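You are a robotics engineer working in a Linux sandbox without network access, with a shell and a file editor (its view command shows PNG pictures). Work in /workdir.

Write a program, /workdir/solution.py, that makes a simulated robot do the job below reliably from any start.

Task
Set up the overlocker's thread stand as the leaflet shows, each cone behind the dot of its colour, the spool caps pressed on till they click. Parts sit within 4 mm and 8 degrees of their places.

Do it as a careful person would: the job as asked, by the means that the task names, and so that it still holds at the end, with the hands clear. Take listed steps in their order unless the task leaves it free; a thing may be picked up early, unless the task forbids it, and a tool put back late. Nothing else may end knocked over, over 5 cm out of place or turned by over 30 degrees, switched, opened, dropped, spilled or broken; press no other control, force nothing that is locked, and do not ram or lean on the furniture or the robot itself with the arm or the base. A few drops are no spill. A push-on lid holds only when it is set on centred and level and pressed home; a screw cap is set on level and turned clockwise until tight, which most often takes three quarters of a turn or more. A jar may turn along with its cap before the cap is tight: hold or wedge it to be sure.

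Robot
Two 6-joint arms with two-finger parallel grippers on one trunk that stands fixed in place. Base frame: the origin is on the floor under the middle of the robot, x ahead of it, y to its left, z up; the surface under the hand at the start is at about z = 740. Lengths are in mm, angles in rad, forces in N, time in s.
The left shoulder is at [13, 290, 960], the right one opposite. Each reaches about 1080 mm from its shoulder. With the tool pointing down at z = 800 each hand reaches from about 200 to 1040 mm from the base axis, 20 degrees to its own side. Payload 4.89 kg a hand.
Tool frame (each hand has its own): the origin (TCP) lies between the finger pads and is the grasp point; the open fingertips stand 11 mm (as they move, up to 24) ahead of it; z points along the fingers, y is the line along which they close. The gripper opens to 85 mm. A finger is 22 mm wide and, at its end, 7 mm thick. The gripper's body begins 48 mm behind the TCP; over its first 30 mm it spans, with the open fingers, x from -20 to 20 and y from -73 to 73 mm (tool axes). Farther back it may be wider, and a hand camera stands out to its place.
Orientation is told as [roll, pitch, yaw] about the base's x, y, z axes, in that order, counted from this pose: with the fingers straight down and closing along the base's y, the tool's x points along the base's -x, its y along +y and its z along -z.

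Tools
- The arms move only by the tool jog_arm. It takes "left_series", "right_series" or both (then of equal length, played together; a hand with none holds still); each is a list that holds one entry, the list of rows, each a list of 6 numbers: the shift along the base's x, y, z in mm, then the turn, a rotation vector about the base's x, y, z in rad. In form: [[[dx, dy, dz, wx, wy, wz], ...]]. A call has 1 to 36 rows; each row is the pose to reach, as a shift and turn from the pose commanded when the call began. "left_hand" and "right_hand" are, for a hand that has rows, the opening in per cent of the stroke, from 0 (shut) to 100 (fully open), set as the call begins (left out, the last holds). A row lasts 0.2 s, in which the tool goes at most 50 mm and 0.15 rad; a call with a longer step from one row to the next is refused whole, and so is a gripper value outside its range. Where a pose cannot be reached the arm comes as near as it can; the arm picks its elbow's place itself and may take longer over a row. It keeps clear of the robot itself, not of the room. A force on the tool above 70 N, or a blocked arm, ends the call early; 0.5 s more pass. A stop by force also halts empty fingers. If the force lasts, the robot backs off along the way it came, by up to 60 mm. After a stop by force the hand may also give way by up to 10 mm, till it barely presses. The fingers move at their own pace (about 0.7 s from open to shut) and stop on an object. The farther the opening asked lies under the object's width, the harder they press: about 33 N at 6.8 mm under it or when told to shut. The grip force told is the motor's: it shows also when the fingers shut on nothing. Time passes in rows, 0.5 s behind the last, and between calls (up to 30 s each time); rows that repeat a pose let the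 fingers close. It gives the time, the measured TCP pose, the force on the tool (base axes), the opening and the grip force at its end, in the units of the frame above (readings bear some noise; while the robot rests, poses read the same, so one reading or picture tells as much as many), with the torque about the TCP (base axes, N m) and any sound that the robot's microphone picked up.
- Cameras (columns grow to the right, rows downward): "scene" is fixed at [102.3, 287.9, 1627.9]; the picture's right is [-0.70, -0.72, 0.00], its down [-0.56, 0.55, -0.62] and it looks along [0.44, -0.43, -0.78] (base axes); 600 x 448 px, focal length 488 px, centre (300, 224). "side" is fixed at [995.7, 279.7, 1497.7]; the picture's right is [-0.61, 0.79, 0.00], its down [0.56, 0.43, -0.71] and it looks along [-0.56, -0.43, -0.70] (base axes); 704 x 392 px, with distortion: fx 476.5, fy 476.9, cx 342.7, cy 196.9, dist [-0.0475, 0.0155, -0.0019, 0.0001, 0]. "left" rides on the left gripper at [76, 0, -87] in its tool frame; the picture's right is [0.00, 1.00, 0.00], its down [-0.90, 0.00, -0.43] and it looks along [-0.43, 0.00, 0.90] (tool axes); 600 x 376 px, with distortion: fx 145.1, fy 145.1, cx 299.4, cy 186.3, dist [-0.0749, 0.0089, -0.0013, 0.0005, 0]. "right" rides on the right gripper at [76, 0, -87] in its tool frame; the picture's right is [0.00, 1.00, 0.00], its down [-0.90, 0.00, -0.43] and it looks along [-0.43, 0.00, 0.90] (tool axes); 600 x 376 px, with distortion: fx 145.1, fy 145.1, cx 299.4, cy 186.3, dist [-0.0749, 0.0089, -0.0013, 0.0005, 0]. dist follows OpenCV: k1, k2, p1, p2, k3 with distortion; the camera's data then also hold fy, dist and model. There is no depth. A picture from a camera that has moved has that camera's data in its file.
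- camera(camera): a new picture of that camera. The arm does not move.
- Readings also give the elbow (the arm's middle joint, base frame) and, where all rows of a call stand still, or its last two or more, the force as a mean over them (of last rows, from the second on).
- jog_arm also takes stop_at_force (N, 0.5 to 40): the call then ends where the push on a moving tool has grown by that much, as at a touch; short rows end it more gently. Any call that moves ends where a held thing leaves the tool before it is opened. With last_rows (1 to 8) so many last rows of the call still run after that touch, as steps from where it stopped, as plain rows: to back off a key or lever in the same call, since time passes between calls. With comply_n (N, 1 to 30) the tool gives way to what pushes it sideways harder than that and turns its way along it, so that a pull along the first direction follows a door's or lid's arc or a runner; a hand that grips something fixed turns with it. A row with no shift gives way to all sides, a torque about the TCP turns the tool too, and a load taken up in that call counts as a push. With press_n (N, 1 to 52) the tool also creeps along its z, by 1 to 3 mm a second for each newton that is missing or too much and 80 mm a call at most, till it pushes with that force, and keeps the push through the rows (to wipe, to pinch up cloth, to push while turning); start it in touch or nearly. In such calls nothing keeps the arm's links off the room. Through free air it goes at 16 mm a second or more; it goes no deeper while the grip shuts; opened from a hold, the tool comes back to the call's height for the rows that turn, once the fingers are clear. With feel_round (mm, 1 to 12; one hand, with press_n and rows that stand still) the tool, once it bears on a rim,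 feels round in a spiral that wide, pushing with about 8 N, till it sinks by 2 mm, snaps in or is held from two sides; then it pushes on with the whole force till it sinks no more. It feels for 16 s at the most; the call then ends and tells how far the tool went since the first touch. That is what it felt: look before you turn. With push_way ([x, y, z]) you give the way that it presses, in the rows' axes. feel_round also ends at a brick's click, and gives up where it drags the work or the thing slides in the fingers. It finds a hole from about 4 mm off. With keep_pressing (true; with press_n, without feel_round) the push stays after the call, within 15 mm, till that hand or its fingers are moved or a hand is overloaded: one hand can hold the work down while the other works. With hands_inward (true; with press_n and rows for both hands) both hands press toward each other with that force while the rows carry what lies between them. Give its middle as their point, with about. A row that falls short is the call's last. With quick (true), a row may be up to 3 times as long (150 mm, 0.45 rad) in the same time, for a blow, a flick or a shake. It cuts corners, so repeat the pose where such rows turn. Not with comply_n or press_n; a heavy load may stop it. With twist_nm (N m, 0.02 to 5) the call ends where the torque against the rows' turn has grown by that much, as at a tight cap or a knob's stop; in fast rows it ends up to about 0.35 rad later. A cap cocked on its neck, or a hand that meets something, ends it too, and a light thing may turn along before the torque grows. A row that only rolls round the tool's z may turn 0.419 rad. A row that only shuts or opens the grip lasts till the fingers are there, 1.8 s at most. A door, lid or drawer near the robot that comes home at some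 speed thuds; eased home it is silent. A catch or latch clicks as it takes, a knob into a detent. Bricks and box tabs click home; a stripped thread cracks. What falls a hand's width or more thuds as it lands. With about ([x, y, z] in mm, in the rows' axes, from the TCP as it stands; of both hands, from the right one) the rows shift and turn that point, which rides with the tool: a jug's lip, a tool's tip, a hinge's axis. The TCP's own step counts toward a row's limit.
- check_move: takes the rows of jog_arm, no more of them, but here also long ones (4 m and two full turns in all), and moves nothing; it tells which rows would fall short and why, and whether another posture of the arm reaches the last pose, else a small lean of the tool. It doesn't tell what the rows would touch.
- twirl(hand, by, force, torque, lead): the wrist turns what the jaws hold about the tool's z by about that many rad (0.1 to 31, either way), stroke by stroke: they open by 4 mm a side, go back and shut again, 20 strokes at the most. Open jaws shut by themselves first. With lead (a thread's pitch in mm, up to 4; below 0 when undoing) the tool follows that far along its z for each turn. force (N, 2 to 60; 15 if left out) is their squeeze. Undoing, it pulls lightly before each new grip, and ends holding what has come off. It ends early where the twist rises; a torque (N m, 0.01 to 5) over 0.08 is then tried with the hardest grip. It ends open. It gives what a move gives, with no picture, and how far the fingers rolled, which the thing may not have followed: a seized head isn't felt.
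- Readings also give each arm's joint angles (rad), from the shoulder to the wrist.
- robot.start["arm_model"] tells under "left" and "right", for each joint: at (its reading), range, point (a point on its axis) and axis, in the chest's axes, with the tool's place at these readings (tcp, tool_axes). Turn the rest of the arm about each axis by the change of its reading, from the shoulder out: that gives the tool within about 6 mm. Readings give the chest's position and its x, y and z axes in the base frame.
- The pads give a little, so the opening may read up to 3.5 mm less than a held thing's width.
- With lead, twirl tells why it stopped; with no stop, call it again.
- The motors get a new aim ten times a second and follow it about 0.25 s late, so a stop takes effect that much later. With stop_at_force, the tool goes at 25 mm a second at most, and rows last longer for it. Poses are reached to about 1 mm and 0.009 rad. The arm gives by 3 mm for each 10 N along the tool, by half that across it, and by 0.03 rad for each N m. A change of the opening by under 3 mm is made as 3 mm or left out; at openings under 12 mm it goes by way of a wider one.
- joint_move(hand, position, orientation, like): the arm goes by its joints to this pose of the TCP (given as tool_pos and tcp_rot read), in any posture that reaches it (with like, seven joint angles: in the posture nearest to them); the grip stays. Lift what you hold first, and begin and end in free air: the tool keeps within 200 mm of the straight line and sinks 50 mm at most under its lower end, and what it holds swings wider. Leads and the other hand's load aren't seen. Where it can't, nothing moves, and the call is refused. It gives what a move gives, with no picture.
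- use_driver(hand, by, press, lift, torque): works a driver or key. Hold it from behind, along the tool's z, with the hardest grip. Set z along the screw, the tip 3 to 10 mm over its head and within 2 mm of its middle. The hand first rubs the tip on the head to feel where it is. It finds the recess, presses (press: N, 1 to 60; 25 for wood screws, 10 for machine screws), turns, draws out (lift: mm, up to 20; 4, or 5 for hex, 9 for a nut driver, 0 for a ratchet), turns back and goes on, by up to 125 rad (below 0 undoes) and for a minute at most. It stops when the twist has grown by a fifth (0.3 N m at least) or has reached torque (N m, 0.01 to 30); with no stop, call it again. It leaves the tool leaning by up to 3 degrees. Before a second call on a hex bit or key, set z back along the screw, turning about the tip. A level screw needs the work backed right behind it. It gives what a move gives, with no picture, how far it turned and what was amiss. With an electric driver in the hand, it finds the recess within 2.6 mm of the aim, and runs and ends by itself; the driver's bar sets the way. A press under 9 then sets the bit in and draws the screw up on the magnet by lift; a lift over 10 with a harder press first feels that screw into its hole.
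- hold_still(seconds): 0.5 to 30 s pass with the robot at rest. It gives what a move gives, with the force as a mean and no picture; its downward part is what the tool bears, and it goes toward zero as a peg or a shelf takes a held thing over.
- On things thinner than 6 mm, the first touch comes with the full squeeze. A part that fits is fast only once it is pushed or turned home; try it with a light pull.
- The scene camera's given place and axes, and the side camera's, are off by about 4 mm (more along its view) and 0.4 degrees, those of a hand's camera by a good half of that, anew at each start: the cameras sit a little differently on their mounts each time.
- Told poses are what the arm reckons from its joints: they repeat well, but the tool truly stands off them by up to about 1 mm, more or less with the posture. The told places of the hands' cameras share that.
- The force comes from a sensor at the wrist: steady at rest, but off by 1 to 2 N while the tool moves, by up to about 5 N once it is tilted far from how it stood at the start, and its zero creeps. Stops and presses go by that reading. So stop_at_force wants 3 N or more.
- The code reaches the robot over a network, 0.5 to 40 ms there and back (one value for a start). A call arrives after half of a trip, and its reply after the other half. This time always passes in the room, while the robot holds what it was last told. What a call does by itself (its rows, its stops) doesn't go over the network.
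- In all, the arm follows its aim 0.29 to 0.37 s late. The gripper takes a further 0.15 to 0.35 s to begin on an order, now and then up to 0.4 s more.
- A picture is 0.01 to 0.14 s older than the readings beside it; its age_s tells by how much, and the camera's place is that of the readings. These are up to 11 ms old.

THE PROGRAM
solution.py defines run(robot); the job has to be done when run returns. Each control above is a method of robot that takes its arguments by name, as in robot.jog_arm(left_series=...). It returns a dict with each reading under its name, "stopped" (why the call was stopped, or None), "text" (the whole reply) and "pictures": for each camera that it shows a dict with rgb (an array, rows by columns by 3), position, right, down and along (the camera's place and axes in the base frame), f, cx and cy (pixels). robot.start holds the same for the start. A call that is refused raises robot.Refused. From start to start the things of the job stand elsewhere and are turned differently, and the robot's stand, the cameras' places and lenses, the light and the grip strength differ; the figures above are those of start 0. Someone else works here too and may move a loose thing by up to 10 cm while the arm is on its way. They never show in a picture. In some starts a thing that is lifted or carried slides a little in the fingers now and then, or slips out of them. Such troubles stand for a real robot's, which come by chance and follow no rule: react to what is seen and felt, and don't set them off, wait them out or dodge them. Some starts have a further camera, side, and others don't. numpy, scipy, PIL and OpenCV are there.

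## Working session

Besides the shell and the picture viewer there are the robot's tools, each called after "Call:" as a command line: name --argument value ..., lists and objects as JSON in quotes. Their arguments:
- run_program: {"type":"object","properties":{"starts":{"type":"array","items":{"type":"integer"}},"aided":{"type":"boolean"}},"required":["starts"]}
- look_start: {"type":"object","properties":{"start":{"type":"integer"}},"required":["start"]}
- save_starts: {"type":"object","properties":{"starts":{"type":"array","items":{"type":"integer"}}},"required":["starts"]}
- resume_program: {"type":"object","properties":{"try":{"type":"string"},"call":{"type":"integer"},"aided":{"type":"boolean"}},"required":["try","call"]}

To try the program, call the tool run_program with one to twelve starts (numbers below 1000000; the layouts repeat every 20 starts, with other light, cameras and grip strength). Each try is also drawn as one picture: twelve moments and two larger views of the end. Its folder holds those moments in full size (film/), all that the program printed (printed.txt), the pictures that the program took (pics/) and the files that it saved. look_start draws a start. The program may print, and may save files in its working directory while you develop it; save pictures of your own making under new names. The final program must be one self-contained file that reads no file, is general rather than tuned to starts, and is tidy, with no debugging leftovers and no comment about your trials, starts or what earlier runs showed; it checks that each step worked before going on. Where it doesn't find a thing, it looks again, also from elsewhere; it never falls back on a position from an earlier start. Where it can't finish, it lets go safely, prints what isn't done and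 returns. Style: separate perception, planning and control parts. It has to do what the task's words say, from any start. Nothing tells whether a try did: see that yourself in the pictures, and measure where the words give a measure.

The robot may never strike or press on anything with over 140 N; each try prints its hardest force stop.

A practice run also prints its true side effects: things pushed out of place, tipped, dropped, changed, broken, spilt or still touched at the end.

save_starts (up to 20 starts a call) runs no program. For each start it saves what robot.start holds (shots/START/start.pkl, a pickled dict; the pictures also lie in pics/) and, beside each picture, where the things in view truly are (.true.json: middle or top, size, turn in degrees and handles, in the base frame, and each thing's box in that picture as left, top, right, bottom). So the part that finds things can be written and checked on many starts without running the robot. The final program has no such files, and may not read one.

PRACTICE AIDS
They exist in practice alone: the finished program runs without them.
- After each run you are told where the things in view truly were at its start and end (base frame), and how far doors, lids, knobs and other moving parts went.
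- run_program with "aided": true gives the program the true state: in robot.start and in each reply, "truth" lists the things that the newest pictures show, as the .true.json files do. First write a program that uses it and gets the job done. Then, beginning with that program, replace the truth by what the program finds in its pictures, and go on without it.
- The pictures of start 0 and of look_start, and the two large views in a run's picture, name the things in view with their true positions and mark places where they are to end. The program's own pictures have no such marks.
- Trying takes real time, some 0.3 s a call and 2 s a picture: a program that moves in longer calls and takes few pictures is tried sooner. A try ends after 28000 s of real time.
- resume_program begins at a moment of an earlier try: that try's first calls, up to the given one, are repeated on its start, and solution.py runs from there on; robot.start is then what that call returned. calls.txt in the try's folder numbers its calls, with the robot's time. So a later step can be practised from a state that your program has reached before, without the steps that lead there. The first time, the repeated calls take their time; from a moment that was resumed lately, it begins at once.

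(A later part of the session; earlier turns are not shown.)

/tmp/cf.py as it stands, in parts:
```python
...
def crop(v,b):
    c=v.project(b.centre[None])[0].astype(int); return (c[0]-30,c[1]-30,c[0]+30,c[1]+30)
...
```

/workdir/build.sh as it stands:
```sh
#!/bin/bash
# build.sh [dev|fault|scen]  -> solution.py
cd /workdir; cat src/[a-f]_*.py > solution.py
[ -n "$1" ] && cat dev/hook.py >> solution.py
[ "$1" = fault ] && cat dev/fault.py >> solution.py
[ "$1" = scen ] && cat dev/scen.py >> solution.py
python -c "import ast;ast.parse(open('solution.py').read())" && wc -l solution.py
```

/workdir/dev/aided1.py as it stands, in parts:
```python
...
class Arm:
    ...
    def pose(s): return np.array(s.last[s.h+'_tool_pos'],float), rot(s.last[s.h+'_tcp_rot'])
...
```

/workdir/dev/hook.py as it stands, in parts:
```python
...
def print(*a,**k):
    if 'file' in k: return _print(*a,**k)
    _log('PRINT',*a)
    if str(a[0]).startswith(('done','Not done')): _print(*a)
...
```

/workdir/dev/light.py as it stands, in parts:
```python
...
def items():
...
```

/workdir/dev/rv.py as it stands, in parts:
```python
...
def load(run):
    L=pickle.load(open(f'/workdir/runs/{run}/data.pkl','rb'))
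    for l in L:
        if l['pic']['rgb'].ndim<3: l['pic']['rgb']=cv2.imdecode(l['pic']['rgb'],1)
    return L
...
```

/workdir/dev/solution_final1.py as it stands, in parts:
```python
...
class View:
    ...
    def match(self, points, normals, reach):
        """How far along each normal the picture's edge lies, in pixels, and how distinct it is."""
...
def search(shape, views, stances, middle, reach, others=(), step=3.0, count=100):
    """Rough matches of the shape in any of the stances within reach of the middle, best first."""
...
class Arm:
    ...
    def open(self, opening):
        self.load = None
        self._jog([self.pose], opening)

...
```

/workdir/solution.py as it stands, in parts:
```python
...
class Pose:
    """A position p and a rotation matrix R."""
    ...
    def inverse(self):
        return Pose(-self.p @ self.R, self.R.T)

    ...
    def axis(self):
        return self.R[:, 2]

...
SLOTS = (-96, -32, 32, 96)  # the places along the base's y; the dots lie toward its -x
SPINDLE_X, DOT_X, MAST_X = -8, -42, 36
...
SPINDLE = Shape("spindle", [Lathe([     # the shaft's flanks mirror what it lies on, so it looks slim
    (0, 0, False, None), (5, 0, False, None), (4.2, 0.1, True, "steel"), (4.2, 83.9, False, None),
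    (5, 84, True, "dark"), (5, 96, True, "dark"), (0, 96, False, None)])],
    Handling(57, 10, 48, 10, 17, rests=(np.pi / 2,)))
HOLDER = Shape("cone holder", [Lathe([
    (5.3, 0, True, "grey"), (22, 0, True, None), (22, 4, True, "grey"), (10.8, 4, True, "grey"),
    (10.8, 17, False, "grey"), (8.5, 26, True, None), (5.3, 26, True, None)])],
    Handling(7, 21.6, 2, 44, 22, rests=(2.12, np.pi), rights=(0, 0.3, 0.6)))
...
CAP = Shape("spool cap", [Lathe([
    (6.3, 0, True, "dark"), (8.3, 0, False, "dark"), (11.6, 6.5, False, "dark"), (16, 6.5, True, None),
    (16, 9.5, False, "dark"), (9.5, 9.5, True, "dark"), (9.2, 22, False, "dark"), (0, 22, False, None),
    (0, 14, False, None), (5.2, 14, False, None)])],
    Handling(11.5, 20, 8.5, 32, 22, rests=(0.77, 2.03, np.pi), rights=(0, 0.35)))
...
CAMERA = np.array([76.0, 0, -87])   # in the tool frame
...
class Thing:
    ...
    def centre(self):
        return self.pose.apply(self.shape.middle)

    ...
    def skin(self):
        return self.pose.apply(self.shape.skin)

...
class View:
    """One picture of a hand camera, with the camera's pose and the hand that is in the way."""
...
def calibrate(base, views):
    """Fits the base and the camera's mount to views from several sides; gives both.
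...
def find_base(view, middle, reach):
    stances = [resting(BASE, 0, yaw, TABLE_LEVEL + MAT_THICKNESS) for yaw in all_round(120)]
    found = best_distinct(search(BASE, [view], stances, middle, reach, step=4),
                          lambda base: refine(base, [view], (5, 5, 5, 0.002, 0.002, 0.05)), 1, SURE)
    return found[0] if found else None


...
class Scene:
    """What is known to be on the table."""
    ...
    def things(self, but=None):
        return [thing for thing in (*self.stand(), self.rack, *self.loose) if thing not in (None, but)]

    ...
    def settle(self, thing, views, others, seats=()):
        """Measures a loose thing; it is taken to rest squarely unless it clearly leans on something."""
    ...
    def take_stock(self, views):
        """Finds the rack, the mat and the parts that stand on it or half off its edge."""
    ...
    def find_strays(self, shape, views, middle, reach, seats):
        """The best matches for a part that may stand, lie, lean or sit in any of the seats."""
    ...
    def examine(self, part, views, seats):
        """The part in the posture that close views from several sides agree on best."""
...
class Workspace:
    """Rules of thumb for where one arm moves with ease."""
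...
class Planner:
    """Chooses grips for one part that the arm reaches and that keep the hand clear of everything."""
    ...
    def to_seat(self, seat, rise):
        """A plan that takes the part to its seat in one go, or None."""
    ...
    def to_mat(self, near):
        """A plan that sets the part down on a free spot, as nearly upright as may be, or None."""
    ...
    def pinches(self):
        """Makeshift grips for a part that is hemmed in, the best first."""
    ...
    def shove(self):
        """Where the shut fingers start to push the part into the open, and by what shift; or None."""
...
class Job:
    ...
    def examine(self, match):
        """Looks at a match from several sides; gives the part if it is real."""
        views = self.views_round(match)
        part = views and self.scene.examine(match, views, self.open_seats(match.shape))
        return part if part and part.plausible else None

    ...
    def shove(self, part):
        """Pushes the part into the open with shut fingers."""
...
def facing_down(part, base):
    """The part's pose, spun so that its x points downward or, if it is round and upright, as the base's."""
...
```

View /workdir/runs/058_start817/film.png

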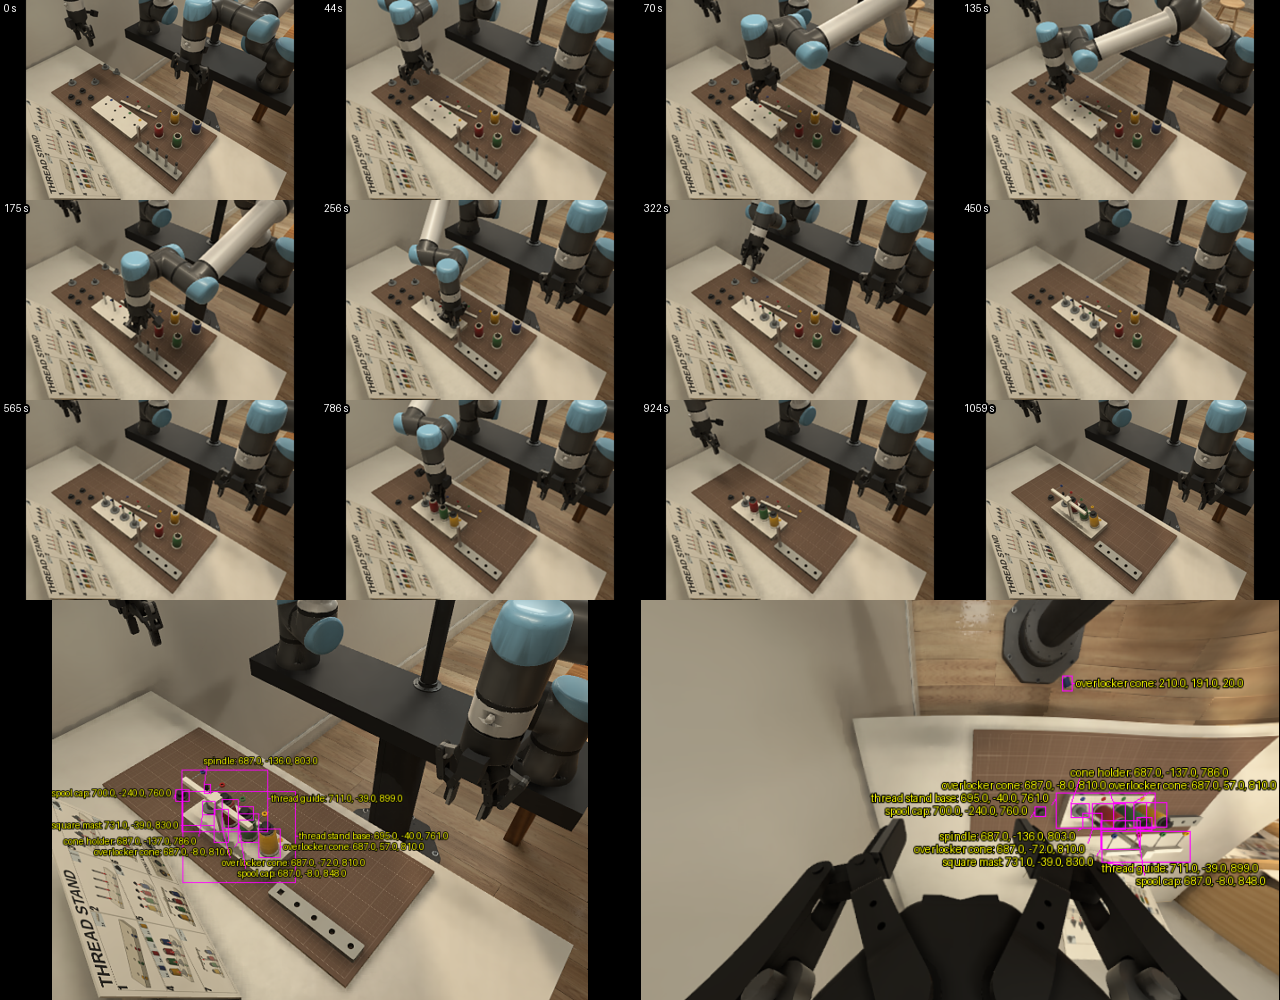

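```bash
cd /workdir; cat > tmp/slips.py <<'E'
import glob, re
for f in sorted(glob.glob('runs/0[2-5]*/log.txt')):
    L = open(f).read().split('\n')
    for i, l in enumerate(L):
        if 'PRINT' in l and 'slipped out' in l:
            back = L[max(0,i-12):i]
            forced = any('FAULT' in b for b in back)
            jog = [b for b in back if ' jog ' in b]
            pk = [b for b in L[:i] if re.match(r'[\d.]+ pick \[', b)]
            nxt = [b for b in L[i:i+80] if re.match(r'[\d.]+ examine -> \w', b) and 'None' not in b]
            name = re.search(r'the ([a-z ]+) slipped', l).group(1)
            if 'cone' not in name or 'holder' in name: continue
            t = float(l.split()[0])
            p = re.search(r'\[([-\d., ]+)\]', jog[-1]).group(1) if jog else ''
            p0 = re.search(r'@\[([^\]]+)\]', pk[-1]).group(1) if pk else ''
            dt = t - float(pk[-1].split()[0]) if pk else -1
            e = re.search(r'@\[([^\]]+)\].*tilt (\d+)', nxt[0]) if nxt else None
            print(f.split('/')[1], 'F' if forced else 'real', name, 'from', ' '.join(p0.split()), 'dt %.1f' % dt, 'at', p, '->', (' '.join(e.group(1).split()), e.group(2)) if e else None)
E
python tmp/slips.py | sort -k2,2 -s | cut -c1-170
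```

```text
025_start400 F blue cone from 394.4 159.1 782.6 dt 5.3 at 450.4, 4.8, 883.3 -> None
025_start400 F yellow cone from 394.5 69. 782.6 dt 4.4 at 476.3, 3.6, 839.6 -> None
025_start401 F red cone from 395.2 110.8 782.3 dt 3.4 at 394.9, 111.0, 821.5 -> None
025_start410 F green cone from 369.1 300.2 782. dt 7.3 at 438.8, 36.9, 917.8 -> None
029_start401 F red cone from 395.1 110.6 782.4 dt 5.5 at 374.9, -69.4, 847.3 -> None
029_start403 F red cone from 444.7 159.8 781.7 dt 6.3 at 457.6, -47.9, 918.3 -> None
029_start404 F red cone from 445.4 159.7 782.5 dt 5.5 at 425.1, -20.5, 846.4 -> None
029_start405 F blue cone from 395.3 259.9 782.2 dt 6.6 at 481.9, 18.2, 881.9 -> None
029_start407 F red cone from 595.7 210.2 782.5 dt 5.8 at 577.8, 29.4, 913.2 -> None
029_start407 F green cone from 585.7 300.2 782.3 dt 3.2 at 577.3, 274.9, 820.2 -> None
029_start408 F yellow cone from 345.3 120.5 782. dt 2.8 at 345.7, 120.6, 876.8 -> None
029_start410 F blue cone from 295.9 310.3 782.2 dt 9.0 at 438.6, -93.0, 919.7 -> None
030_start408 F green cone from 452.3 207.4 782.2 dt 4.1 at 416.1, 110.0, 823.2 -> None
030_start408 F yellow cone from 345.4 120.4 782.1 dt 4.3 at 427.4, 54.2, 847.1 -> None
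030_start411 F blue cone from 395.3 259.7 782. dt 7.0 at 491.5, -11.0, 891.9 -> None
030_start411 F red cone from 495.3 159.9 782.2 dt 7.8 at 536.5, -72.0, 926.4 -> None
030_start412 F red cone from 383.3 83.7 782. dt 3.6 at 383.4, 83.8, 827.4 -> None
030_start413 F red cone from 427.7 92.4 782.1 dt 4.6 at 371.1, -29.0, 833.8 -> None
030_start414 F yellow cone from 446.3 166.9 782. dt 3.9 at 495.7, 109.7, 867.0 -> None
030_start416 F yellow cone from 396.1 219.4 782.7 dt 5.6 at 520.2, 120.8, 925.8 -> None
036_start420 F blue cone from 395. 160.2 782.6 dt 6.1 at 471.7, -52.5, 890.2 -> None
036_start420 F red cone from 495.2 60.6 782.6 dt 5.7 at 471.5, -116.5, 896.4 -> None
036_start420 F green cone from 485.1 150.5 782.7 dt 4.9 at 468.5, 9.5, 847.1 -> None
036_start422 F blue cone from 294.4 159.8 782.3 dt 3.3 at 292.2, 146.2, 884.9 -> None
036_start422 F red cone from 351.1 7.6 782.2 dt 6.9 at 433.8, -198.4, 925.1 -> None
036_start422 F yellow cone from 294.5 69.8 782.2 dt 3.4 at 324.7, 29.6, 824.2 -> None
036_start423 F red cone from 444.7 160.4 782.3 dt 3.3 at 445.0, 160.6, 822.8 -> None
036_start424 F blue cone from 330.7 252.4 782.4 dt 7.1 at 443.3, -27.0, 888.6 -> None
036_start424 F red cone from 445.9 160.4 782.5 dt 5.1 at 406.0, -5.4, 855.2 -> None
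036_start424 F green cone from 465. 250.4 782.4 dt 4.9 at 432.8, 95.7, 858.6 -> None
036_start425 F yellow cone from 394.3 169.7 782.7 dt 5.0 at 484.6, 97.6, 895.9 -> None
036_start426 F blue cone from 595.4 310.6 782.7 dt 3.3 at 603.4, 290.5, 903.9 -> None
036_start426 F red cone from 695.4 210.5 782.6 dt 4.7 at 630.7, 73.1, 834.8 -> None
036_start426 F yellow cone from 595.6 220.6 782.9 dt 6.9 at 738.0, 106.9, 925.4 -> None
036_start427 F red cone from 595.4 210.7 782.2 dt 4.1 at 527.2, 129.4, 833.5 -> None
036_start437 F blue cone from 525.9 272.7 782.6 dt 8.7 at 677.7, -111.4, 925.9 -> None
036_start437 F red cone from 645.2 159.7 782.6 dt 5.4 at 577.3, 35.5, 850.0 -> None
036_start438 F yellow cone from 407.5 136.6 782.3 dt 6.6 at 536.1, 5.9, 927.4 -> None
036_start439 F blue cone from 641.8 273.8 782.3 dt 4.6 at 681.3, 158.0, 891.9 -> None
036_start439 F green cone from 718.7 245.7 782.4 dt 3.6 at 733.0, 191.7, 823.8 -> None
043_start600 F green cone from 483.9 149.9 783.1 dt 7.5 at 536.8, -107.7, 928.2 -> None
043_start601 F yellow cone from 294.7 119.7 782.6 dt 6.0 at 439.0, 4.5, 925.3 -> None
043_start602 F red cone from 395.6 60.3 781.6 dt 7.5 at 433.6, -199.5, 925.9 -> None
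043_start602 F green cone from 376.4 159.3 781.9 dt 5.1 at 401.4, -16.3, 877.8 -> None
043_start603 F blue cone from 329.7 243. 782.5 dt 3.8 at 345.7, 204.2, 889.0 -> None
043_start603 F red cone from 444.8 160. 782.3 dt 6.2 at 458.3, -47.1, 924.8 -> None
043_start603 F green cone from 469.9 249. 782.1 dt 6.3 at 473.0, 16.9, 925.4 -> None
043_start604 F yellow cone from 345.2 169. 782.4 dt 5.9 at 479.5, 60.7, 925.6 -> None
043_start605 F green cone from 482. 234.9 782.5 dt 5.7 at 492.2, 51.9, 896.6 -> None
043_start605 F yellow cone from 394.7 170. 782.7 dt 7.2 at 536.9, 55.8, 927.1 -> None
043_start606 F blue cone from 595.3 310.3 781.9 dt 7.6 at 697.3, 25.4, 892.1 -> None
043_start607 F red cone from 594.7 209.4 781.8 dt 3.2 at 573.2, 184.2, 822.3 -> None
050_start611 F red cone from 494.4 160.4 782.7 dt 6.9 at 542.9, -77.6, 924.2 -> None
050_start611 F yellow cone from 394.3 170.3 782.5 dt 3.5 at 424.0, 146.5, 823.3 -> None
050_start612 F yellow cone from 345.4 119. 782.2 dt 6.0 at 479.3, 12.1, 925.3 -> None
050_start613 F blue cone from 345.4 208.8 782.6 dt 3.8 at 364.5, 154.2, 890.2 -> None
050_start615 F blue cone from 416.1 350.5 782.4 dt 3.5 at 416.4, 350.7, 823.1 -> None
050_start615 F red cone from 495.3 260.4 782.1 dt 3.4 at 462.3, 221.2, 822.7 -> None
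050_start615 F green cone from 520.1 333.3 782.2 dt 5.8 at 506.6, 146.5, 925.2 -> None
050_start615 F yellow cone from 395.2 270.4 782. dt 6.8 at 536.3, 156.6, 925.8 -> None
050_start616 F yellow cone from 385.3 137.5 781.3 dt 4.8 at 478.3, 115.1, 921.1 -> None
050_start617 F blue cone from 526.5 272.7 782.2 dt 4.2 at 553.3, 203.7, 890.7 -> None
050_start617 F red cone from 645.5 159.7 782.1 dt 4.5 at 577.8, 36.0, 848.7 -> None
050_start617 F green cone from 635.4 249.8 782.2 dt 6.2 at 654.7, 37.1, 925.4 -> None
056_start710 F blue cone from 295.3 310.7 782.6 dt 6.2 at 367.5, 109.2, 891.4 -> None
056_start710 F green cone from 368.1 300.5 782.4 dt 6.1 at 421.5, 103.5, 925.0 -> None
056_start711 F blue cone from 393.3 259.6 781.5 dt 4.9 at 439.1, 133.7, 889.3 -> None
056_start711 F red cone from 502.7 162.1 781.5 dt 4.0 at 431.1, 80.6, 835.2 -> None
056_start711 F yellow cone from 392.1 170. 781.8 dt 3.8 at 443.1, 129.9, 822.7 -> None
056_start712 F yellow cone from 344.1 119.7 782.1 dt 4.5 at 425.5, 54.4, 846.7 -> None
056_start713 F blue cone from 345.1 208.5 782.7 dt 5.5 at 400.6, 53.7, 888.7 -> None
056_start713 F red cone from 428.5 91.5 782.6 dt 5.8 at 428.7, -78.0, 945.0 -> None
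056_start714 F green cone from 573.4 249.3 782.2 dt 5.4 at 521.0, 80.0, 896.3 -> None
056_start715 F blue cone from 416.3 348.9 782.7 dt 8.4 at 533.7, -25.8, 926.9 -> None
056_start715 F yellow cone from 395.1 268.7 782.6 dt 6.2 at 541.8, 151.7, 925.9 -> None
056_start716 F yellow cone from 394.9 219.5 782.1 dt 7.3 at 537.0, 106.5, 926.3 -> None
056_start717 F red cone from 645.5 158.9 782. dt 4.4 at 571.0, 49.5, 834.3 -> None
056_start718 F red cone from 494.5 109.7 782.4 dt 4.3 at 420.8, -0.2, 834.6 -> None
056_start719 F blue cone from 642.2 272.6 780.9 dt 6.9 at 737.9, -2.8, 891.8 -> None
056_start719 F red cone from 745. 158.6 781.3 dt 6.1 at 733.1, -27.7, 945.4 -> None
023_start309 real yellow cone from 286.5 280.2 782.8 dt 3.9 at 417.9, 165.3, 918.6 -> None
023_start313 real yellow cone from 345.4 120.2 781.9 dt 2.5 at 419.2, 61.3, 839.9 -> None
024_start315 real red cone from 446. 290.1 782.7 dt 2.1 at 475.2, 207.9, 843.6 -> None
024_start318 real blue cone from 406. 215. 782.2 dt 5.1 at 498.5, -67.6, 896.4 -> None
025_start419 real blue cone from 642.9 273.9 782. dt 2.6 at 650.8, 250.0, 852.5 -> None
029_start407 real blue cone from 498.6 324.1 782.4 dt 2.5 at 528.7, 235.8, 881.1 -> None
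029_start407 real green cone from 585.3 297.2 782.5 dt 3.4 at 574.9, 132.4, 865.3 -> None
030_start411 real blue cone from 425.1 -229. 782.3 dt 2.4 at 484.7, -179.2, 860.3 -> None
030_start412 real red cone from 383.8 84.3 782.1 dt 3.2 at 411.0, -49.4, 852.7 -> None
031_start507 real red cone from 640.6 191.3 782.1 dt 1.7 at 606.9, 158.0, 854.5 -> None
036_start424 real blue cone from 327.8 -207. 782.7 dt 2.5 at 417.6, -167.1, 863.9 -> None
036_start424 real red cone from 351.7 56.8 769.4 dt 3.9 at 398.8, 166.6, 853.7 -> None
036_start426 real green cone from 705.5 290.6 782.9 dt 1.6 at 707.0, 283.0, 889.7 -> None
055_start700 real yellow cone from 396. 69.8 782.4 dt 3.2 at 488.3, -4.4, 913.4 -> None
055_start700 real yellow cone from 423.6 29.6 769.7 dt 7.3 at 425.9, 42.0, 831.8 -> None
056_start710 real green cone from 347.1 156.5 769.6 dt 5.0 at 411.4, 199.6, 836.0 -> None
056_start713 real green cone from 435. 198.4 782.7 dt 4.0 at 421.7, 39.4, 860.6 -> None
056_start714 real green cone from 455.4 -232.9 781.8 dt 2.3 at 454.7, -146.1, 834.6 -> None
056_start719 real red cone from 619.8 23.3 769.1 dt 2.4 at 604.6, -35.7, 832.8 -> None
```

```bash
cd /workdir; cat dev/fault.py; cat dev/res.sh; python - <<'E'
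import json
for n in (277,280,284,287,290):
    d=json.load(open(f'runs/058_start817/pics/{n}_left.json')); print(n, d['position'])
E
```

```text
# ---- fault injection: open the gripper during some carries ----
import random
_F=dict(rng=None,seen=set())
FAULT=dict(spindle=0.2,holder=0.25,cone=0.35,cap=0.2,mast=0.4,guide=0.8)
def _fault(s,k):
    job=_S['job']; arm=job.arm
    if _F['rng'] is None: _F['rng']=random.Random(str(s.start['left_tool_pos'])+str(np.asarray(s.start['pictures']['left']['rgb']).sum()))
    rng=_F['rng']
    if not (arm and arm.load) or 'stop_at_force' in k: return k
    rows=k[arm.name+'_series'][0]; key=len(job.scene.fitted),arm.load.shape.name
    if len(rows)<12 or key in _F['seen']: return k
    _F['seen'].add(key)
    if rng.random()>FAULT[arm.load.shape.name.split()[-1]]: return k
    n=rng.randrange(1,len(rows)); rep=s.r.jog_arm(**{arm.name+'_series':[rows[:n]]})
    if rep['stopped']: return {arm.name+'_series':[[[0]*6]]}
    d=np.array(rows[n])-rows[n-1]; d[3:]=0
    s.r.jog_arm(**{arm.name+'_series':[[list(map(float,d*i*0.6)) for i in (1,2,3)]],arm.name+'_hand':(arm.width+14)/0.85})
    print('FAULT',arm.load.shape.name,'row',n,'of',len(rows),rep[arm.name+'_tool_pos'])
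    arm.width=200
    return {arm.name+'_series':[[[0]*6]]}
#!/bin/bash
# res.sh run t0 [missing python list] [forget list]
cd /workdir; ./build.sh dev; echo "RUN,T0,MISSING,FORGET='$1',$2,${3:-[]},${4:-[]}" >> solution.py; cat dev/resume.py >> solution.py
grep " $2 s" runs/$1/calls.txt
277 [563.8, 295.1, 1014.0]
280 [583.3, 155.2, 1013.9]
284 [463.7, 225.0, 1013.8]
287 [573.9, 298.1, 1049.5]
290 [714.5, 238.0, 1049.4]
```

```bash
cd /workdir; cat > tmp/slips.py <<'E'
import glob, re
import numpy as np
rows=[]
for f in sorted(glob.glob('runs/0[2-5]*/log.txt')):
    L = open(f).read().split('\n')
    for i, l in enumerate(L):
        if 'PRINT' in l and 'slipped out' in l:
            back = L[max(0,i-12):i]
            forced = any('FAULT' in b for b in back)
            jog = [b for b in back if ' jog ' in b]
            name = re.search(r'the ([a-z ]+) slipped', l).group(1)
            if 'cone' not in name or 'holder' in name: continue
            nxt = [b.split('->')[-1] for b in L[i:i+120] if re.match(r'[\d.]+ examine', b) and name in b.split('->')[-1]]
            p = np.array(re.search(r'\[([-\d., ]+)\]', jog[-1]).group(1).split(','),float)
            e = re.search(r'@\[([^\]]+)\].*tilt (\d+)', nxt[0]) if nxt else None
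            if not e: rows.append((p[2],forced,999,-1,f)); continue
            q=np.array(e.group(1).split(),float)
            rows.append((p[2],forced,np.linalg.norm((q-p)[:2]),int(e.group(2)),f))
for forced in (True,False):
  for lo,hi in ((0,830),(830,860),(860,905),(905,1000)):
    r=[x for x in rows if x[1]==forced and lo<=x[0]<hi]
    print('forced' if forced else 'real',lo,hi,len(r),' '.join('%d%s'%(x[2],'L' if x[3]>30 else '') for x in sorted(r,key=lambda x:x[2])))
E
python tmp/slips.py
```

```text
forced 0 830 12 0 0 0 3 12 13 14 21 23 23 25 27
forced 830 860 16 13 16 19 20 20 20 21 21 21 21 23 33 34L 52 55L 82L
forced 860 905 23 0 5 7 9 14 17 17 19 20 21 22 24 26 28 59L 62L 64L 66L 69L 80L 100L 110L 112L
forced 905 1000 29 0 0 0 0 1 1 1 1 2 2 5 7 10 22 43L 46L 74L 89L 91L 97L 99L 99L 118L 119L 121L 124L 125L 222L 350L
real 0 830 0 
real 830 860 10 10 18 22 24 30 31 41 50L 59L 999
real 860 905 7 5 22 25 35 42 43 49L
real 905 1000 2 73L 97L
```

View /workdir/pics/a.png

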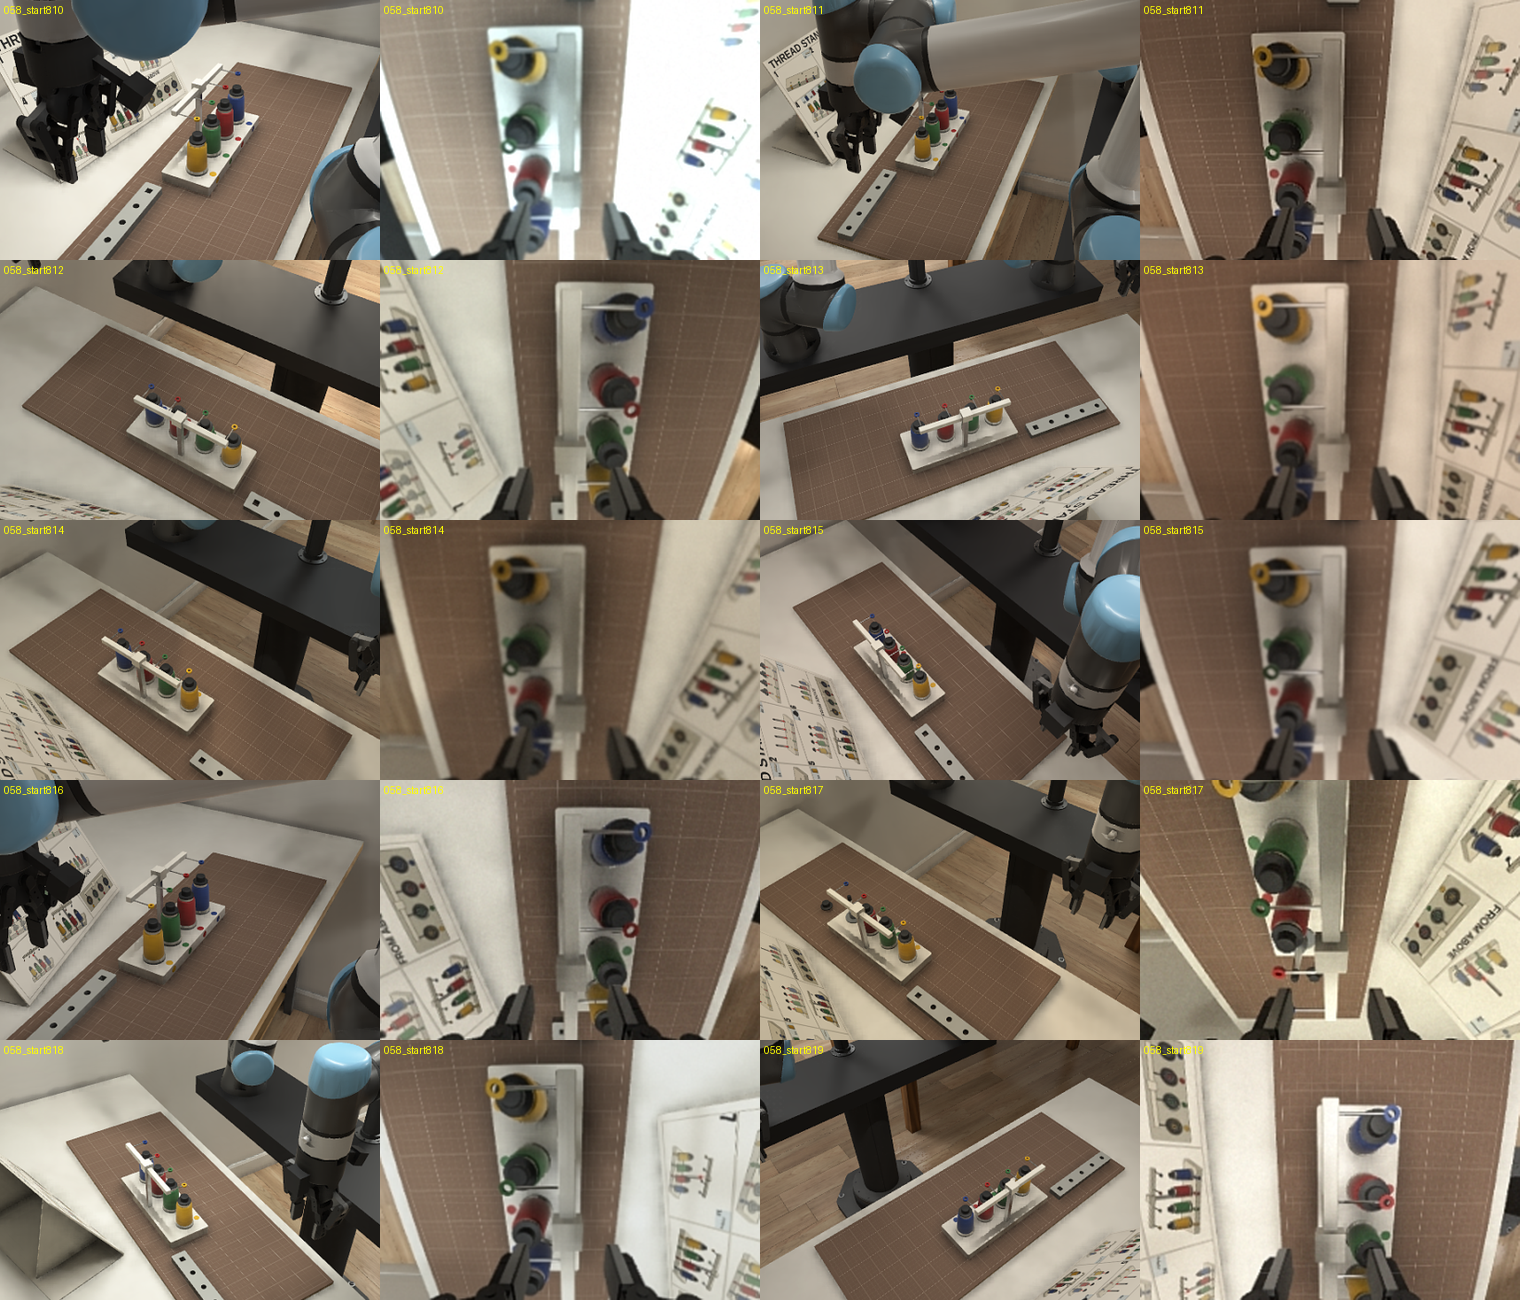

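```bash
cd /workdir; python - <<'E'
import json,glob,re
fs=sorted(glob.glob('runs/058_start811/pics/*.json'),key=lambda f:int(re.findall(r'(\d+)_\w+\.json',f)[0]))
cams=[l.split() for l in open('runs/058_start811/calls.txt') if 'camera' in l]
fs=[f for f in fs if '000_' not in f]
for f,c in zip(fs,cams):
    d=json.load(open(f))
    if 130<float(c[1])<680: print(f.split('/')[-1][:-5],c[0],c[1],[round(x) for x in d['position']],end='; ')
E
```

```text
078_left 64 133.8 [535, -60, 961]; 084_left 69 140.1 [536, -59, 983]; 087_left 72 145.1 [593, 279, 996]; 092_left 76 147.8 [594, 357, 977]; 094_left 78 150.9 [594, 357, 919]; 103_left 86 167.3 [556, -1, 1013]; 107_left 89 170.3 [576, -142, 1014]; 110_left 92 173.3 [455, -71, 1014]; 114_left 95 183.9 [452, -111, 920]; 117_left 98 189.7 [548, -15, 920]; 121_left 101 193.1 [548, -112, 949]; 124_left 104 196.3 [548, -113, 938]; 129_right 108 211.1 [548, -113, 937]; 133_right 112 214.2 [562, -148, 925]; 137_right 115 218.3 [563, -149, 885]; 147_right 124 236.3 [545, -389, 938]; 151_right 128 240.7 [438, -495, 824]; 155_right 131 244.5 [440, -497, 783]; 164_right 139 255.8 [542, -477, 1012]; 167_right 142 258.8 [562, -337, 1013]; 170_right 145 261.8 [442, -407, 1013]; 174_right 148 270.6 [428, -409, 894]; 177_right 151 276.8 [524, -505, 894]; 180_right 154 280.3 [525, -408, 933]; 183_right 157 283.7 [524, -409, 938]; 189_left 162 298.3 [477, -410, 958]; 195_right 167 313.6 [526, -409, 937]; 199_left 171 323.0 [595, 235, 1023]; 204_left 175 325.7 [594, 313, 977]; 206_left 177 328.9 [594, 312, 918]; 210_left 181 338.0 [537, 5, 962]; 218_left 188 347.2 [535, 4, 984]; 221_left 191 351.0 [596, 191, 996]; 225_left 195 353.9 [594, 266, 977]; 227_left 197 357.1 [594, 266, 919]; 232_left 201 364.8 [535, 68, 962]; 237_left 206 371.2 [536,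 68, 984]; 241_right 210 381.4 [523, -409, 938]; 249_left 217 395.4 [545, -372, 958]; 255_right 222 410.0 [522, -411, 938]; 262_right 229 428.3 [543, -480, 1013]; 265_right 232 431.3 [564, -340, 1014]; 269_right 235 434.3 [444, -410, 1013]; 272_right 238 443.2 [427, -408, 894]; 275_right 241 449.4 [524, -506, 895]; 278_right 244 453.0 [524, -409, 932]; 281_right 247 456.3 [523, -408, 938]; 287_left 252 471.4 [478, -409, 958]; 293_right 257 486.5 [526, -411, 937]; 300_right 264 504.9 [543, -480, 1014]; 303_right 267 507.9 [563, -340, 1013]; 306_right 270 510.9 [443, -410, 1013]; 310_right 273 520.1 [428, -410, 894]; 313_right 276 526.3 [523, -506, 894]; 316_right 279 529.9 [524, -409, 933]; 319_right 282 533.2 [523, -409, 938]; 323_right 286 537.7 [403, -494, 824]; 326_right 289 541.9 [404, -498, 782]; 332_right 294 554.2 [524, 80, 992]; 339_right 301 563.7 [524, 79, 993]; 346_right 308 573.4 [522, 80, 1013]; 350_right 311 579.4 [464, -391, 936]; 354_right 315 582.2 [464, -466, 907]; 356_right 317 584.6 [464, -466, 868]; 361_right 322 596.6 [575, -8, 991]; 369_right 329 608.9 [576, -10, 984]; 372_right 332 614.3 [402, -344, 937]; 376_right 336 617.0 [402, -420, 907]; 378_right 338 619.5 [402, -420, 868]; 382_right 342 629.6 [575, -74, 990]; 388_right 347 639.2 [574, -73, 984]; 391_right 350 643.6 [413, -278, 936]; 395_right 354 646.3 [413, -353, 908]; 397_right 356 648.8 [413, -353, 868]; 401_right 360 657.8 [575, -138, 990]; 406_right 365 666.9 [575, -138, 985]; 409_right 368 672.1 [565, -108, 1014]; 413_right 371 675.1 [586, 30, 1013]; 416_right 374 678.1 [465, -40, 1013]; 
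```

```bash
cd /workdir; python - <<'E'
from PIL import Image, ImageDraw
names='114_left 124_left 137_right 147_right 155_right 174_right 177_right 180_right 241_right 316_right 323_right 326_right'.split()
W,H=400,280
s=Image.new('RGB',(4*W,3*H))
for i,n in enumerate(names):
    im=Image.open(f'runs/058_start811/pics/{n}.png').convert('RGB').crop((170,90,430,272)).resize((W,H),Image.LANCZOS)
    ImageDraw.Draw(im).text((4,4),n,fill='yellow'); s.paste(im,(W*(i%4),H*(i//4)))
s.save('pics/a.png')
E
```

```text
(no output)
```

View /workdir/pics/a.png

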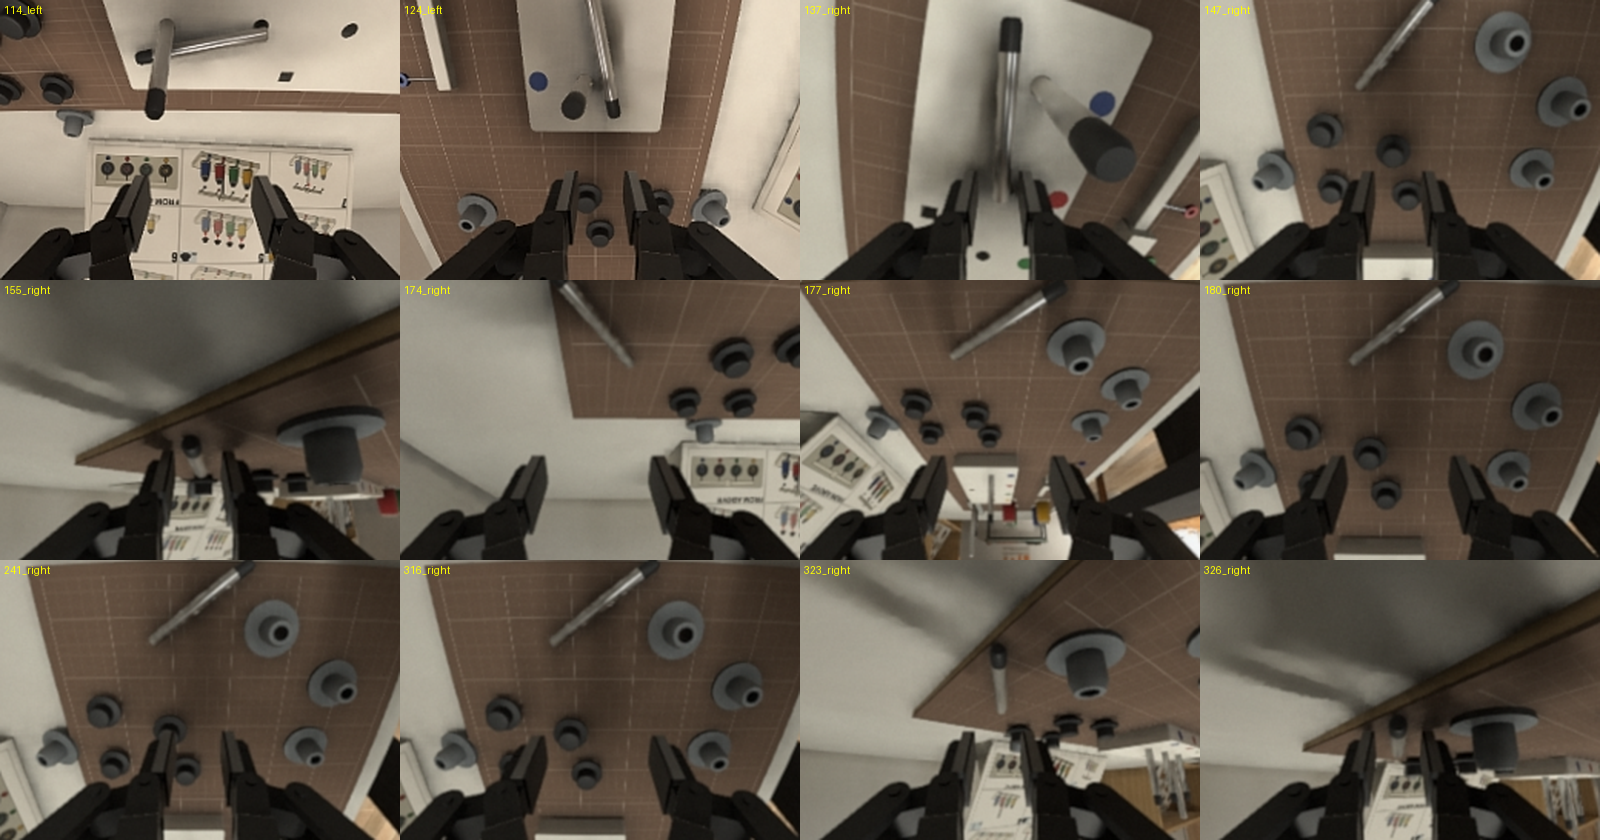

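```bash
cd /workdir; cat > dev/plain.py <<'E'
# helpers to rebuild views and the scene from an unaided run's pics/ (exec after solution.py)
import json, glob, re
from PIL import Image
_CAM = Pose(CAMERA, Rotation.from_matrix(np.array([[0,1,0],[-0.90,0,-0.43],[-0.43,0,0.90]],float).T).as_matrix())
def pview(run, name, gap=85, mount=Pose()):
    d = json.load(open(f'/workdir/runs/{run}/pics/{name}.json'))
    d['rgb'] = np.asarray(Image.open(f'/workdir/runs/{run}/pics/{name}.png').convert('RGB'))
    cam = Pose(d['position'], Rotation.from_matrix(np.array([d['right'], d['down'], d['along']], float).T).as_matrix())
    return View(d, cam * _CAM.inverse(), gap, mount)
def pnames(run):
    return [n for n in sorted(f.split('/')[-1][:-5] for f in glob.glob(f'/workdir/runs/{run}/pics/*.json')) if not n.startswith('000')]
def pscene(run):
    n = pnames(run)
    base = max(filter(None, (find_base(pview(run, k), (560, 0), (320, 400)) for k in n[:2])), key=lambda b: b.score)
    scene = Scene(base); mounts = {}
    for side, ks in (('right', n[8:12]), ('left', n[12:16])):
        scene.base, mounts[side] = calibrate(scene.base, [pview(run, k) for k in ks])
    scene.level = scene.base.pose.p[2]
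    scene.take_stock([pview(run, k, 85, mounts[k.split('_')[1]]) for k in n[2:8]])
    return scene, mounts
def f(t): return t and '%s %s ax%s s%.2f tilt %.3f' % (t.shape.name, t.centre.round(1), t.pose.axis.round(2), t.score, t.tilt)
E
cat > tmp/t811.py <<'E'
exec(open('/workdir/solution.py').read()); exec(open('/workdir/dev/plain.py').read())
import pickle
run='058_start811'
scene,mounts=pscene(run)
scene.loose=[t for t in scene.loose if t.shape is not SPINDLE]
scene.fitted=[(SPINDLE,Pose((SPINDLE_X,y,6))) for y in SLOTS[:3]]
print(scene.level, scene.mat.pose.p, [f(t) for t in scene.loose if t.shape in (HOLDER,CAP)])
V=lambda ks,g:[pview(run,k+'_right',g,mounts['right']) for k in ks]
ws={'right':Workspace((60,-420,960),-1),'left':Workspace((60,420,960),1)}
st=pickle.load(open(glob.glob('shots/1011/start.pkl')[0],'rb'))
ws={n:Workspace(np.add(st['arm_model'][n]['point'][0],st['chest position']),s) for n,s in (('right',-1),('left',1))}
out=[]
for a,b,c in ((('164','167','170'),('174','177','180'),'183'),(('262','265','269'),('272','275','278'),'281'),(('300','303','306'),('310','313','316'),'319')):
    m=scene.find_strays(SPINDLE,V(a,85),(520,-410),(170,220),[])[0]
    p=scene.examine(m,V(b,60),[]); print('examined',f(p))
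    p=scene.settle(p,V([c],27),scene.things(),[]); print('close',f(p))
    p.pose=facing_down(p,scene.base.pose); out.append(p)
    for n,w in ws.items():
        pl=Planner(scene,w,lambda *a:True,p)
        print(n,'seat',bool(pl.to_seat(scene.base.pose*Pose((SPINDLE_X,96,6)),48)),'mat',bool(pl.to_mat(p.centre)),'picks',sum(bool(v) for v in pl._picks.values()),'/',len(pl._picks),'pinches',len(pl.pinches()),'shove',bool(pl.shove()), 'underside',p.skin()[:,2].min().round(1))
E
python tmp/t811.py
```

```text
748.9627667793095 [494.91537974 -39.03466747 740.01301506] ['cone holder [ 463.5 -390.8  761.7] ax[0. 0. 1.] s0.62 tilt 0.000', 'cone holder [ 412.5 -277.2  761.7] ax[-0. -0.  1.] s0.61 tilt 0.000', 'cone holder [ 401.6 -344.5  762. ] ax[ 0. -0.  1.] s0.61 tilt 0.000', 'spool cap [ 607.  -259.8  759.4] ax[-0. -0.  1.] s0.52 tilt 0.000', 'spool cap [ 533.9 -252.1  760.4] ax[-0.  0.  1.] s0.51 tilt 0.000', 'spool cap [ 605.  -317.4  759.3] ax[ 0. -0.  1.] s0.51 tilt 0.000', 'spool cap [ 549.3 -299.6  759.9] ax[-0.  0.  1.] s0.45 tilt 0.000']
examined spindle [ 523.9 -409.3  754.1] ax[-0.82 -0.57  0.  ] s0.50 tilt 1.571
close spindle [ 523.7 -409.2  753. ] ax[-0.82 -0.57  0.09] s0.57 tilt 1.482
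right seat False mat True picks 1 / 21 pinches 42 shove True underside 743.7
left seat False mat False picks 0 / 26 pinches 0 shove False underside 743.7
examined spindle [ 523.7 -408.9  753.6] ax[-0.81 -0.59  0.  ] s0.52 tilt 1.570
close spindle [ 523.7 -409.5  752.9] ax[-0.82 -0.57  0.09] s0.59 tilt 1.483
right seat False mat True picks 1 / 21 pinches 42 shove True underside 743.7
left seat False mat False picks 0 / 26 pinches 0 shove False underside 743.7
examined spindle [ 524.  -409.5  754.4] ax[-0.82 -0.57 -0.  ] s0.47 tilt 1.571
close spindle [ 524.  -409.5  753.9] ax[-0.82 -0.57  0.  ] s0.55 tilt 1.571
right seat True mat True picks 2 / 2 pinches 42 shove False underside 748.9
left seat False mat False picks 0 / 18 pinches 0 shove False underside 748.9
```

```bash
cd /workdir
cat > tmp/exm.py <<'E'
import glob, re, collections
import numpy as np
pat=re.compile(r'([a-z][a-z ]+)@\[([^\]]+)\] ax\[([^\]]+)\] s([-\d.]+) \(err \[([^\]]+)\] tilt (\d+)\)')
def parse(s):
    m=pat.search(s)
    if not m: return None
    ax=np.array(m.group(3).split(),float)/100
    tilt=np.degrees(np.arctan2(np.hypot(*ax[:2]),ax[2]))
    e=np.array(m.group(5).split(),float); tt=float(m.group(6))
    name=m.group(1).strip()
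    terr=abs(tilt-tt) if name not in('mast',) else min(abs(tilt-tt),abs(180-tilt-tt))
    return name,np.array(m.group(2).split(),float),np.linalg.norm(e[:2]),abs(e[2]),terr,tt
S=collections.defaultdict(list)
for f in sorted(glob.glob('runs/0[345]*/log.txt')):
    last=None
    for l in open(f):
        if re.match(r'[\d.]+ examine',l):
            last=parse(l.split('->')[-1]); k=0
        elif re.match(r'[\d.]+ pick ',l): last=None
        elif last and re.match(r'[\d.]+ measure',l) and 'True' in l:
            p=parse(l)
            if p and p[0]==last[0] and np.linalg.norm(p[1]-last[1])<15 and last[2]<10 and last[5]>8:
                name='cone' if p[0].endswith(' cone') else p[0]
                nv=l.count('View')
                S[name,nv].append((*last[2:5],*p[2:5]))
for k in sorted(S):
    a=np.array(S[k]); a=a[(a[:,2]<30)&(a[:,5]<30)]
    print(k,len(a),'examine rms xy z tilt',np.sqrt((a[:,:3]**2).mean(0)).round(1),'max',a[:,:3].max(0).round(1),'| measure',np.sqrt((a[:,3:]**2).mean(0)).round(1),'max',a[:,3:].max(0).round(1))
E
python tmp/exm.py
```

```text
('cone', 1) 31 examine rms xy z tilt [1.  0.8 1.3] max [1.7 2.1 6.7] | measure [1.2 1.9 3.8] max [ 1.9  4.2 14. ]
('cone', 2) 31 examine rms xy z tilt [1.  0.8 1.3] max [1.7 2.1 6.7] | measure [1.1 1.6 2.7] max [1.9 5.8 8.3]
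('cone', 3) 30 examine rms xy z tilt [1.  0.8 1.3] max [1.7 2.1 6.7] | measure [1.  1.  2.3] max [1.8 2.9 8.8]
('cone holder', 1) 12 examine rms xy z tilt [1.1 1.8 3.4] max [ 2.1  4.7 10.2] | measure [1.2 0.9 2. ] max [1.9 1.7 6.3]
('cone holder', 2) 12 examine rms xy z tilt [1.1 1.8 3.4] max [ 2.1  4.7 10.2] | measure [1.1 0.8 1.7] max [1.8 2.2 5.2]
('cone holder', 3) 12 examine rms xy z tilt [1.1 1.8 3.4] max [ 2.1  4.7 10.2] | measure [1.  0.9 0.6] max [1.5 2.5 1.4]
('mast', 1) 9 examine rms xy z tilt [1.4 0.6 0. ] max [2.1 0.9 0. ] | measure [2.3 0.6 0. ] max [5.3 0.8 0. ]
('mast', 2) 5 examine rms xy z tilt [1.4 0.6 0. ] max [2.1 0.9 0. ] | measure [1.3 0.5 0. ] max [1.7 0.7 0. ]
('mast', 3) 5 examine rms xy z tilt [1.4 0.6 0. ] max [2.1 0.9 0. ] | measure [1.3 0.6 0. ] max [1.8 0.9 0. ]
('spindle', 1) 37 examine rms xy z tilt [1.7 3.6 4.2] max [ 4.5 14.8 18. ] | measure [3.4 3.5 9.2] max [ 6.9 14.6 18. ]
('spindle', 2) 16 examine rms xy z tilt [1.8 3.8 4.6] max [ 4.5 14.8 18. ] | measure [3.  3.7 8.4] max [ 6.9 14.6 18. ]
('spindle', 3) 8 examine rms xy z tilt [2.2 5.3 6.4] max [ 4.5 14.8 18. ] | measure [2.3 5.3 6.4] max [ 4.  14.7 18. ]
('spool cap', 1) 11 examine rms xy z tilt [0.7 0.6 2.4] max [1.  1.  3.9] | measure [0.7 0.7 2.4] max [1.1 1.1 4. ]
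('spool cap', 2) 11 examine rms xy z tilt [0.7 0.6 2.4] max [1.  1.  3.9] | measure [0.7 0.7 2.4] max [1.2 1.2 4. ]
('spool cap', 3) 9 examine rms xy z tilt [0.7 0.6 1.9] max [1.  1.  3.9] | measure [0.8 0.6 2. ] max [1.5 1.  4. ]
('thread guide', 1) 67 examine rms xy z tilt [0.8 1.  2.3] max [1.8 1.7 4.2] | measure [0.9 1.7 1.4] max [1.9 3.3 4.3]
('thread guide', 2) 27 examine rms xy z tilt [0.9 0.6 1.4] max [1.8 1.7 4.2] | measure [1.  0.6 1.5] max [2.  1.5 4.3]
('thread guide', 3) 27 examine rms xy z tilt [0.9 0.6 1.4] max [1.8 1.7 4.2] | measure [1.  0.7 1.3] max [2.4 1.4 4.8]
```

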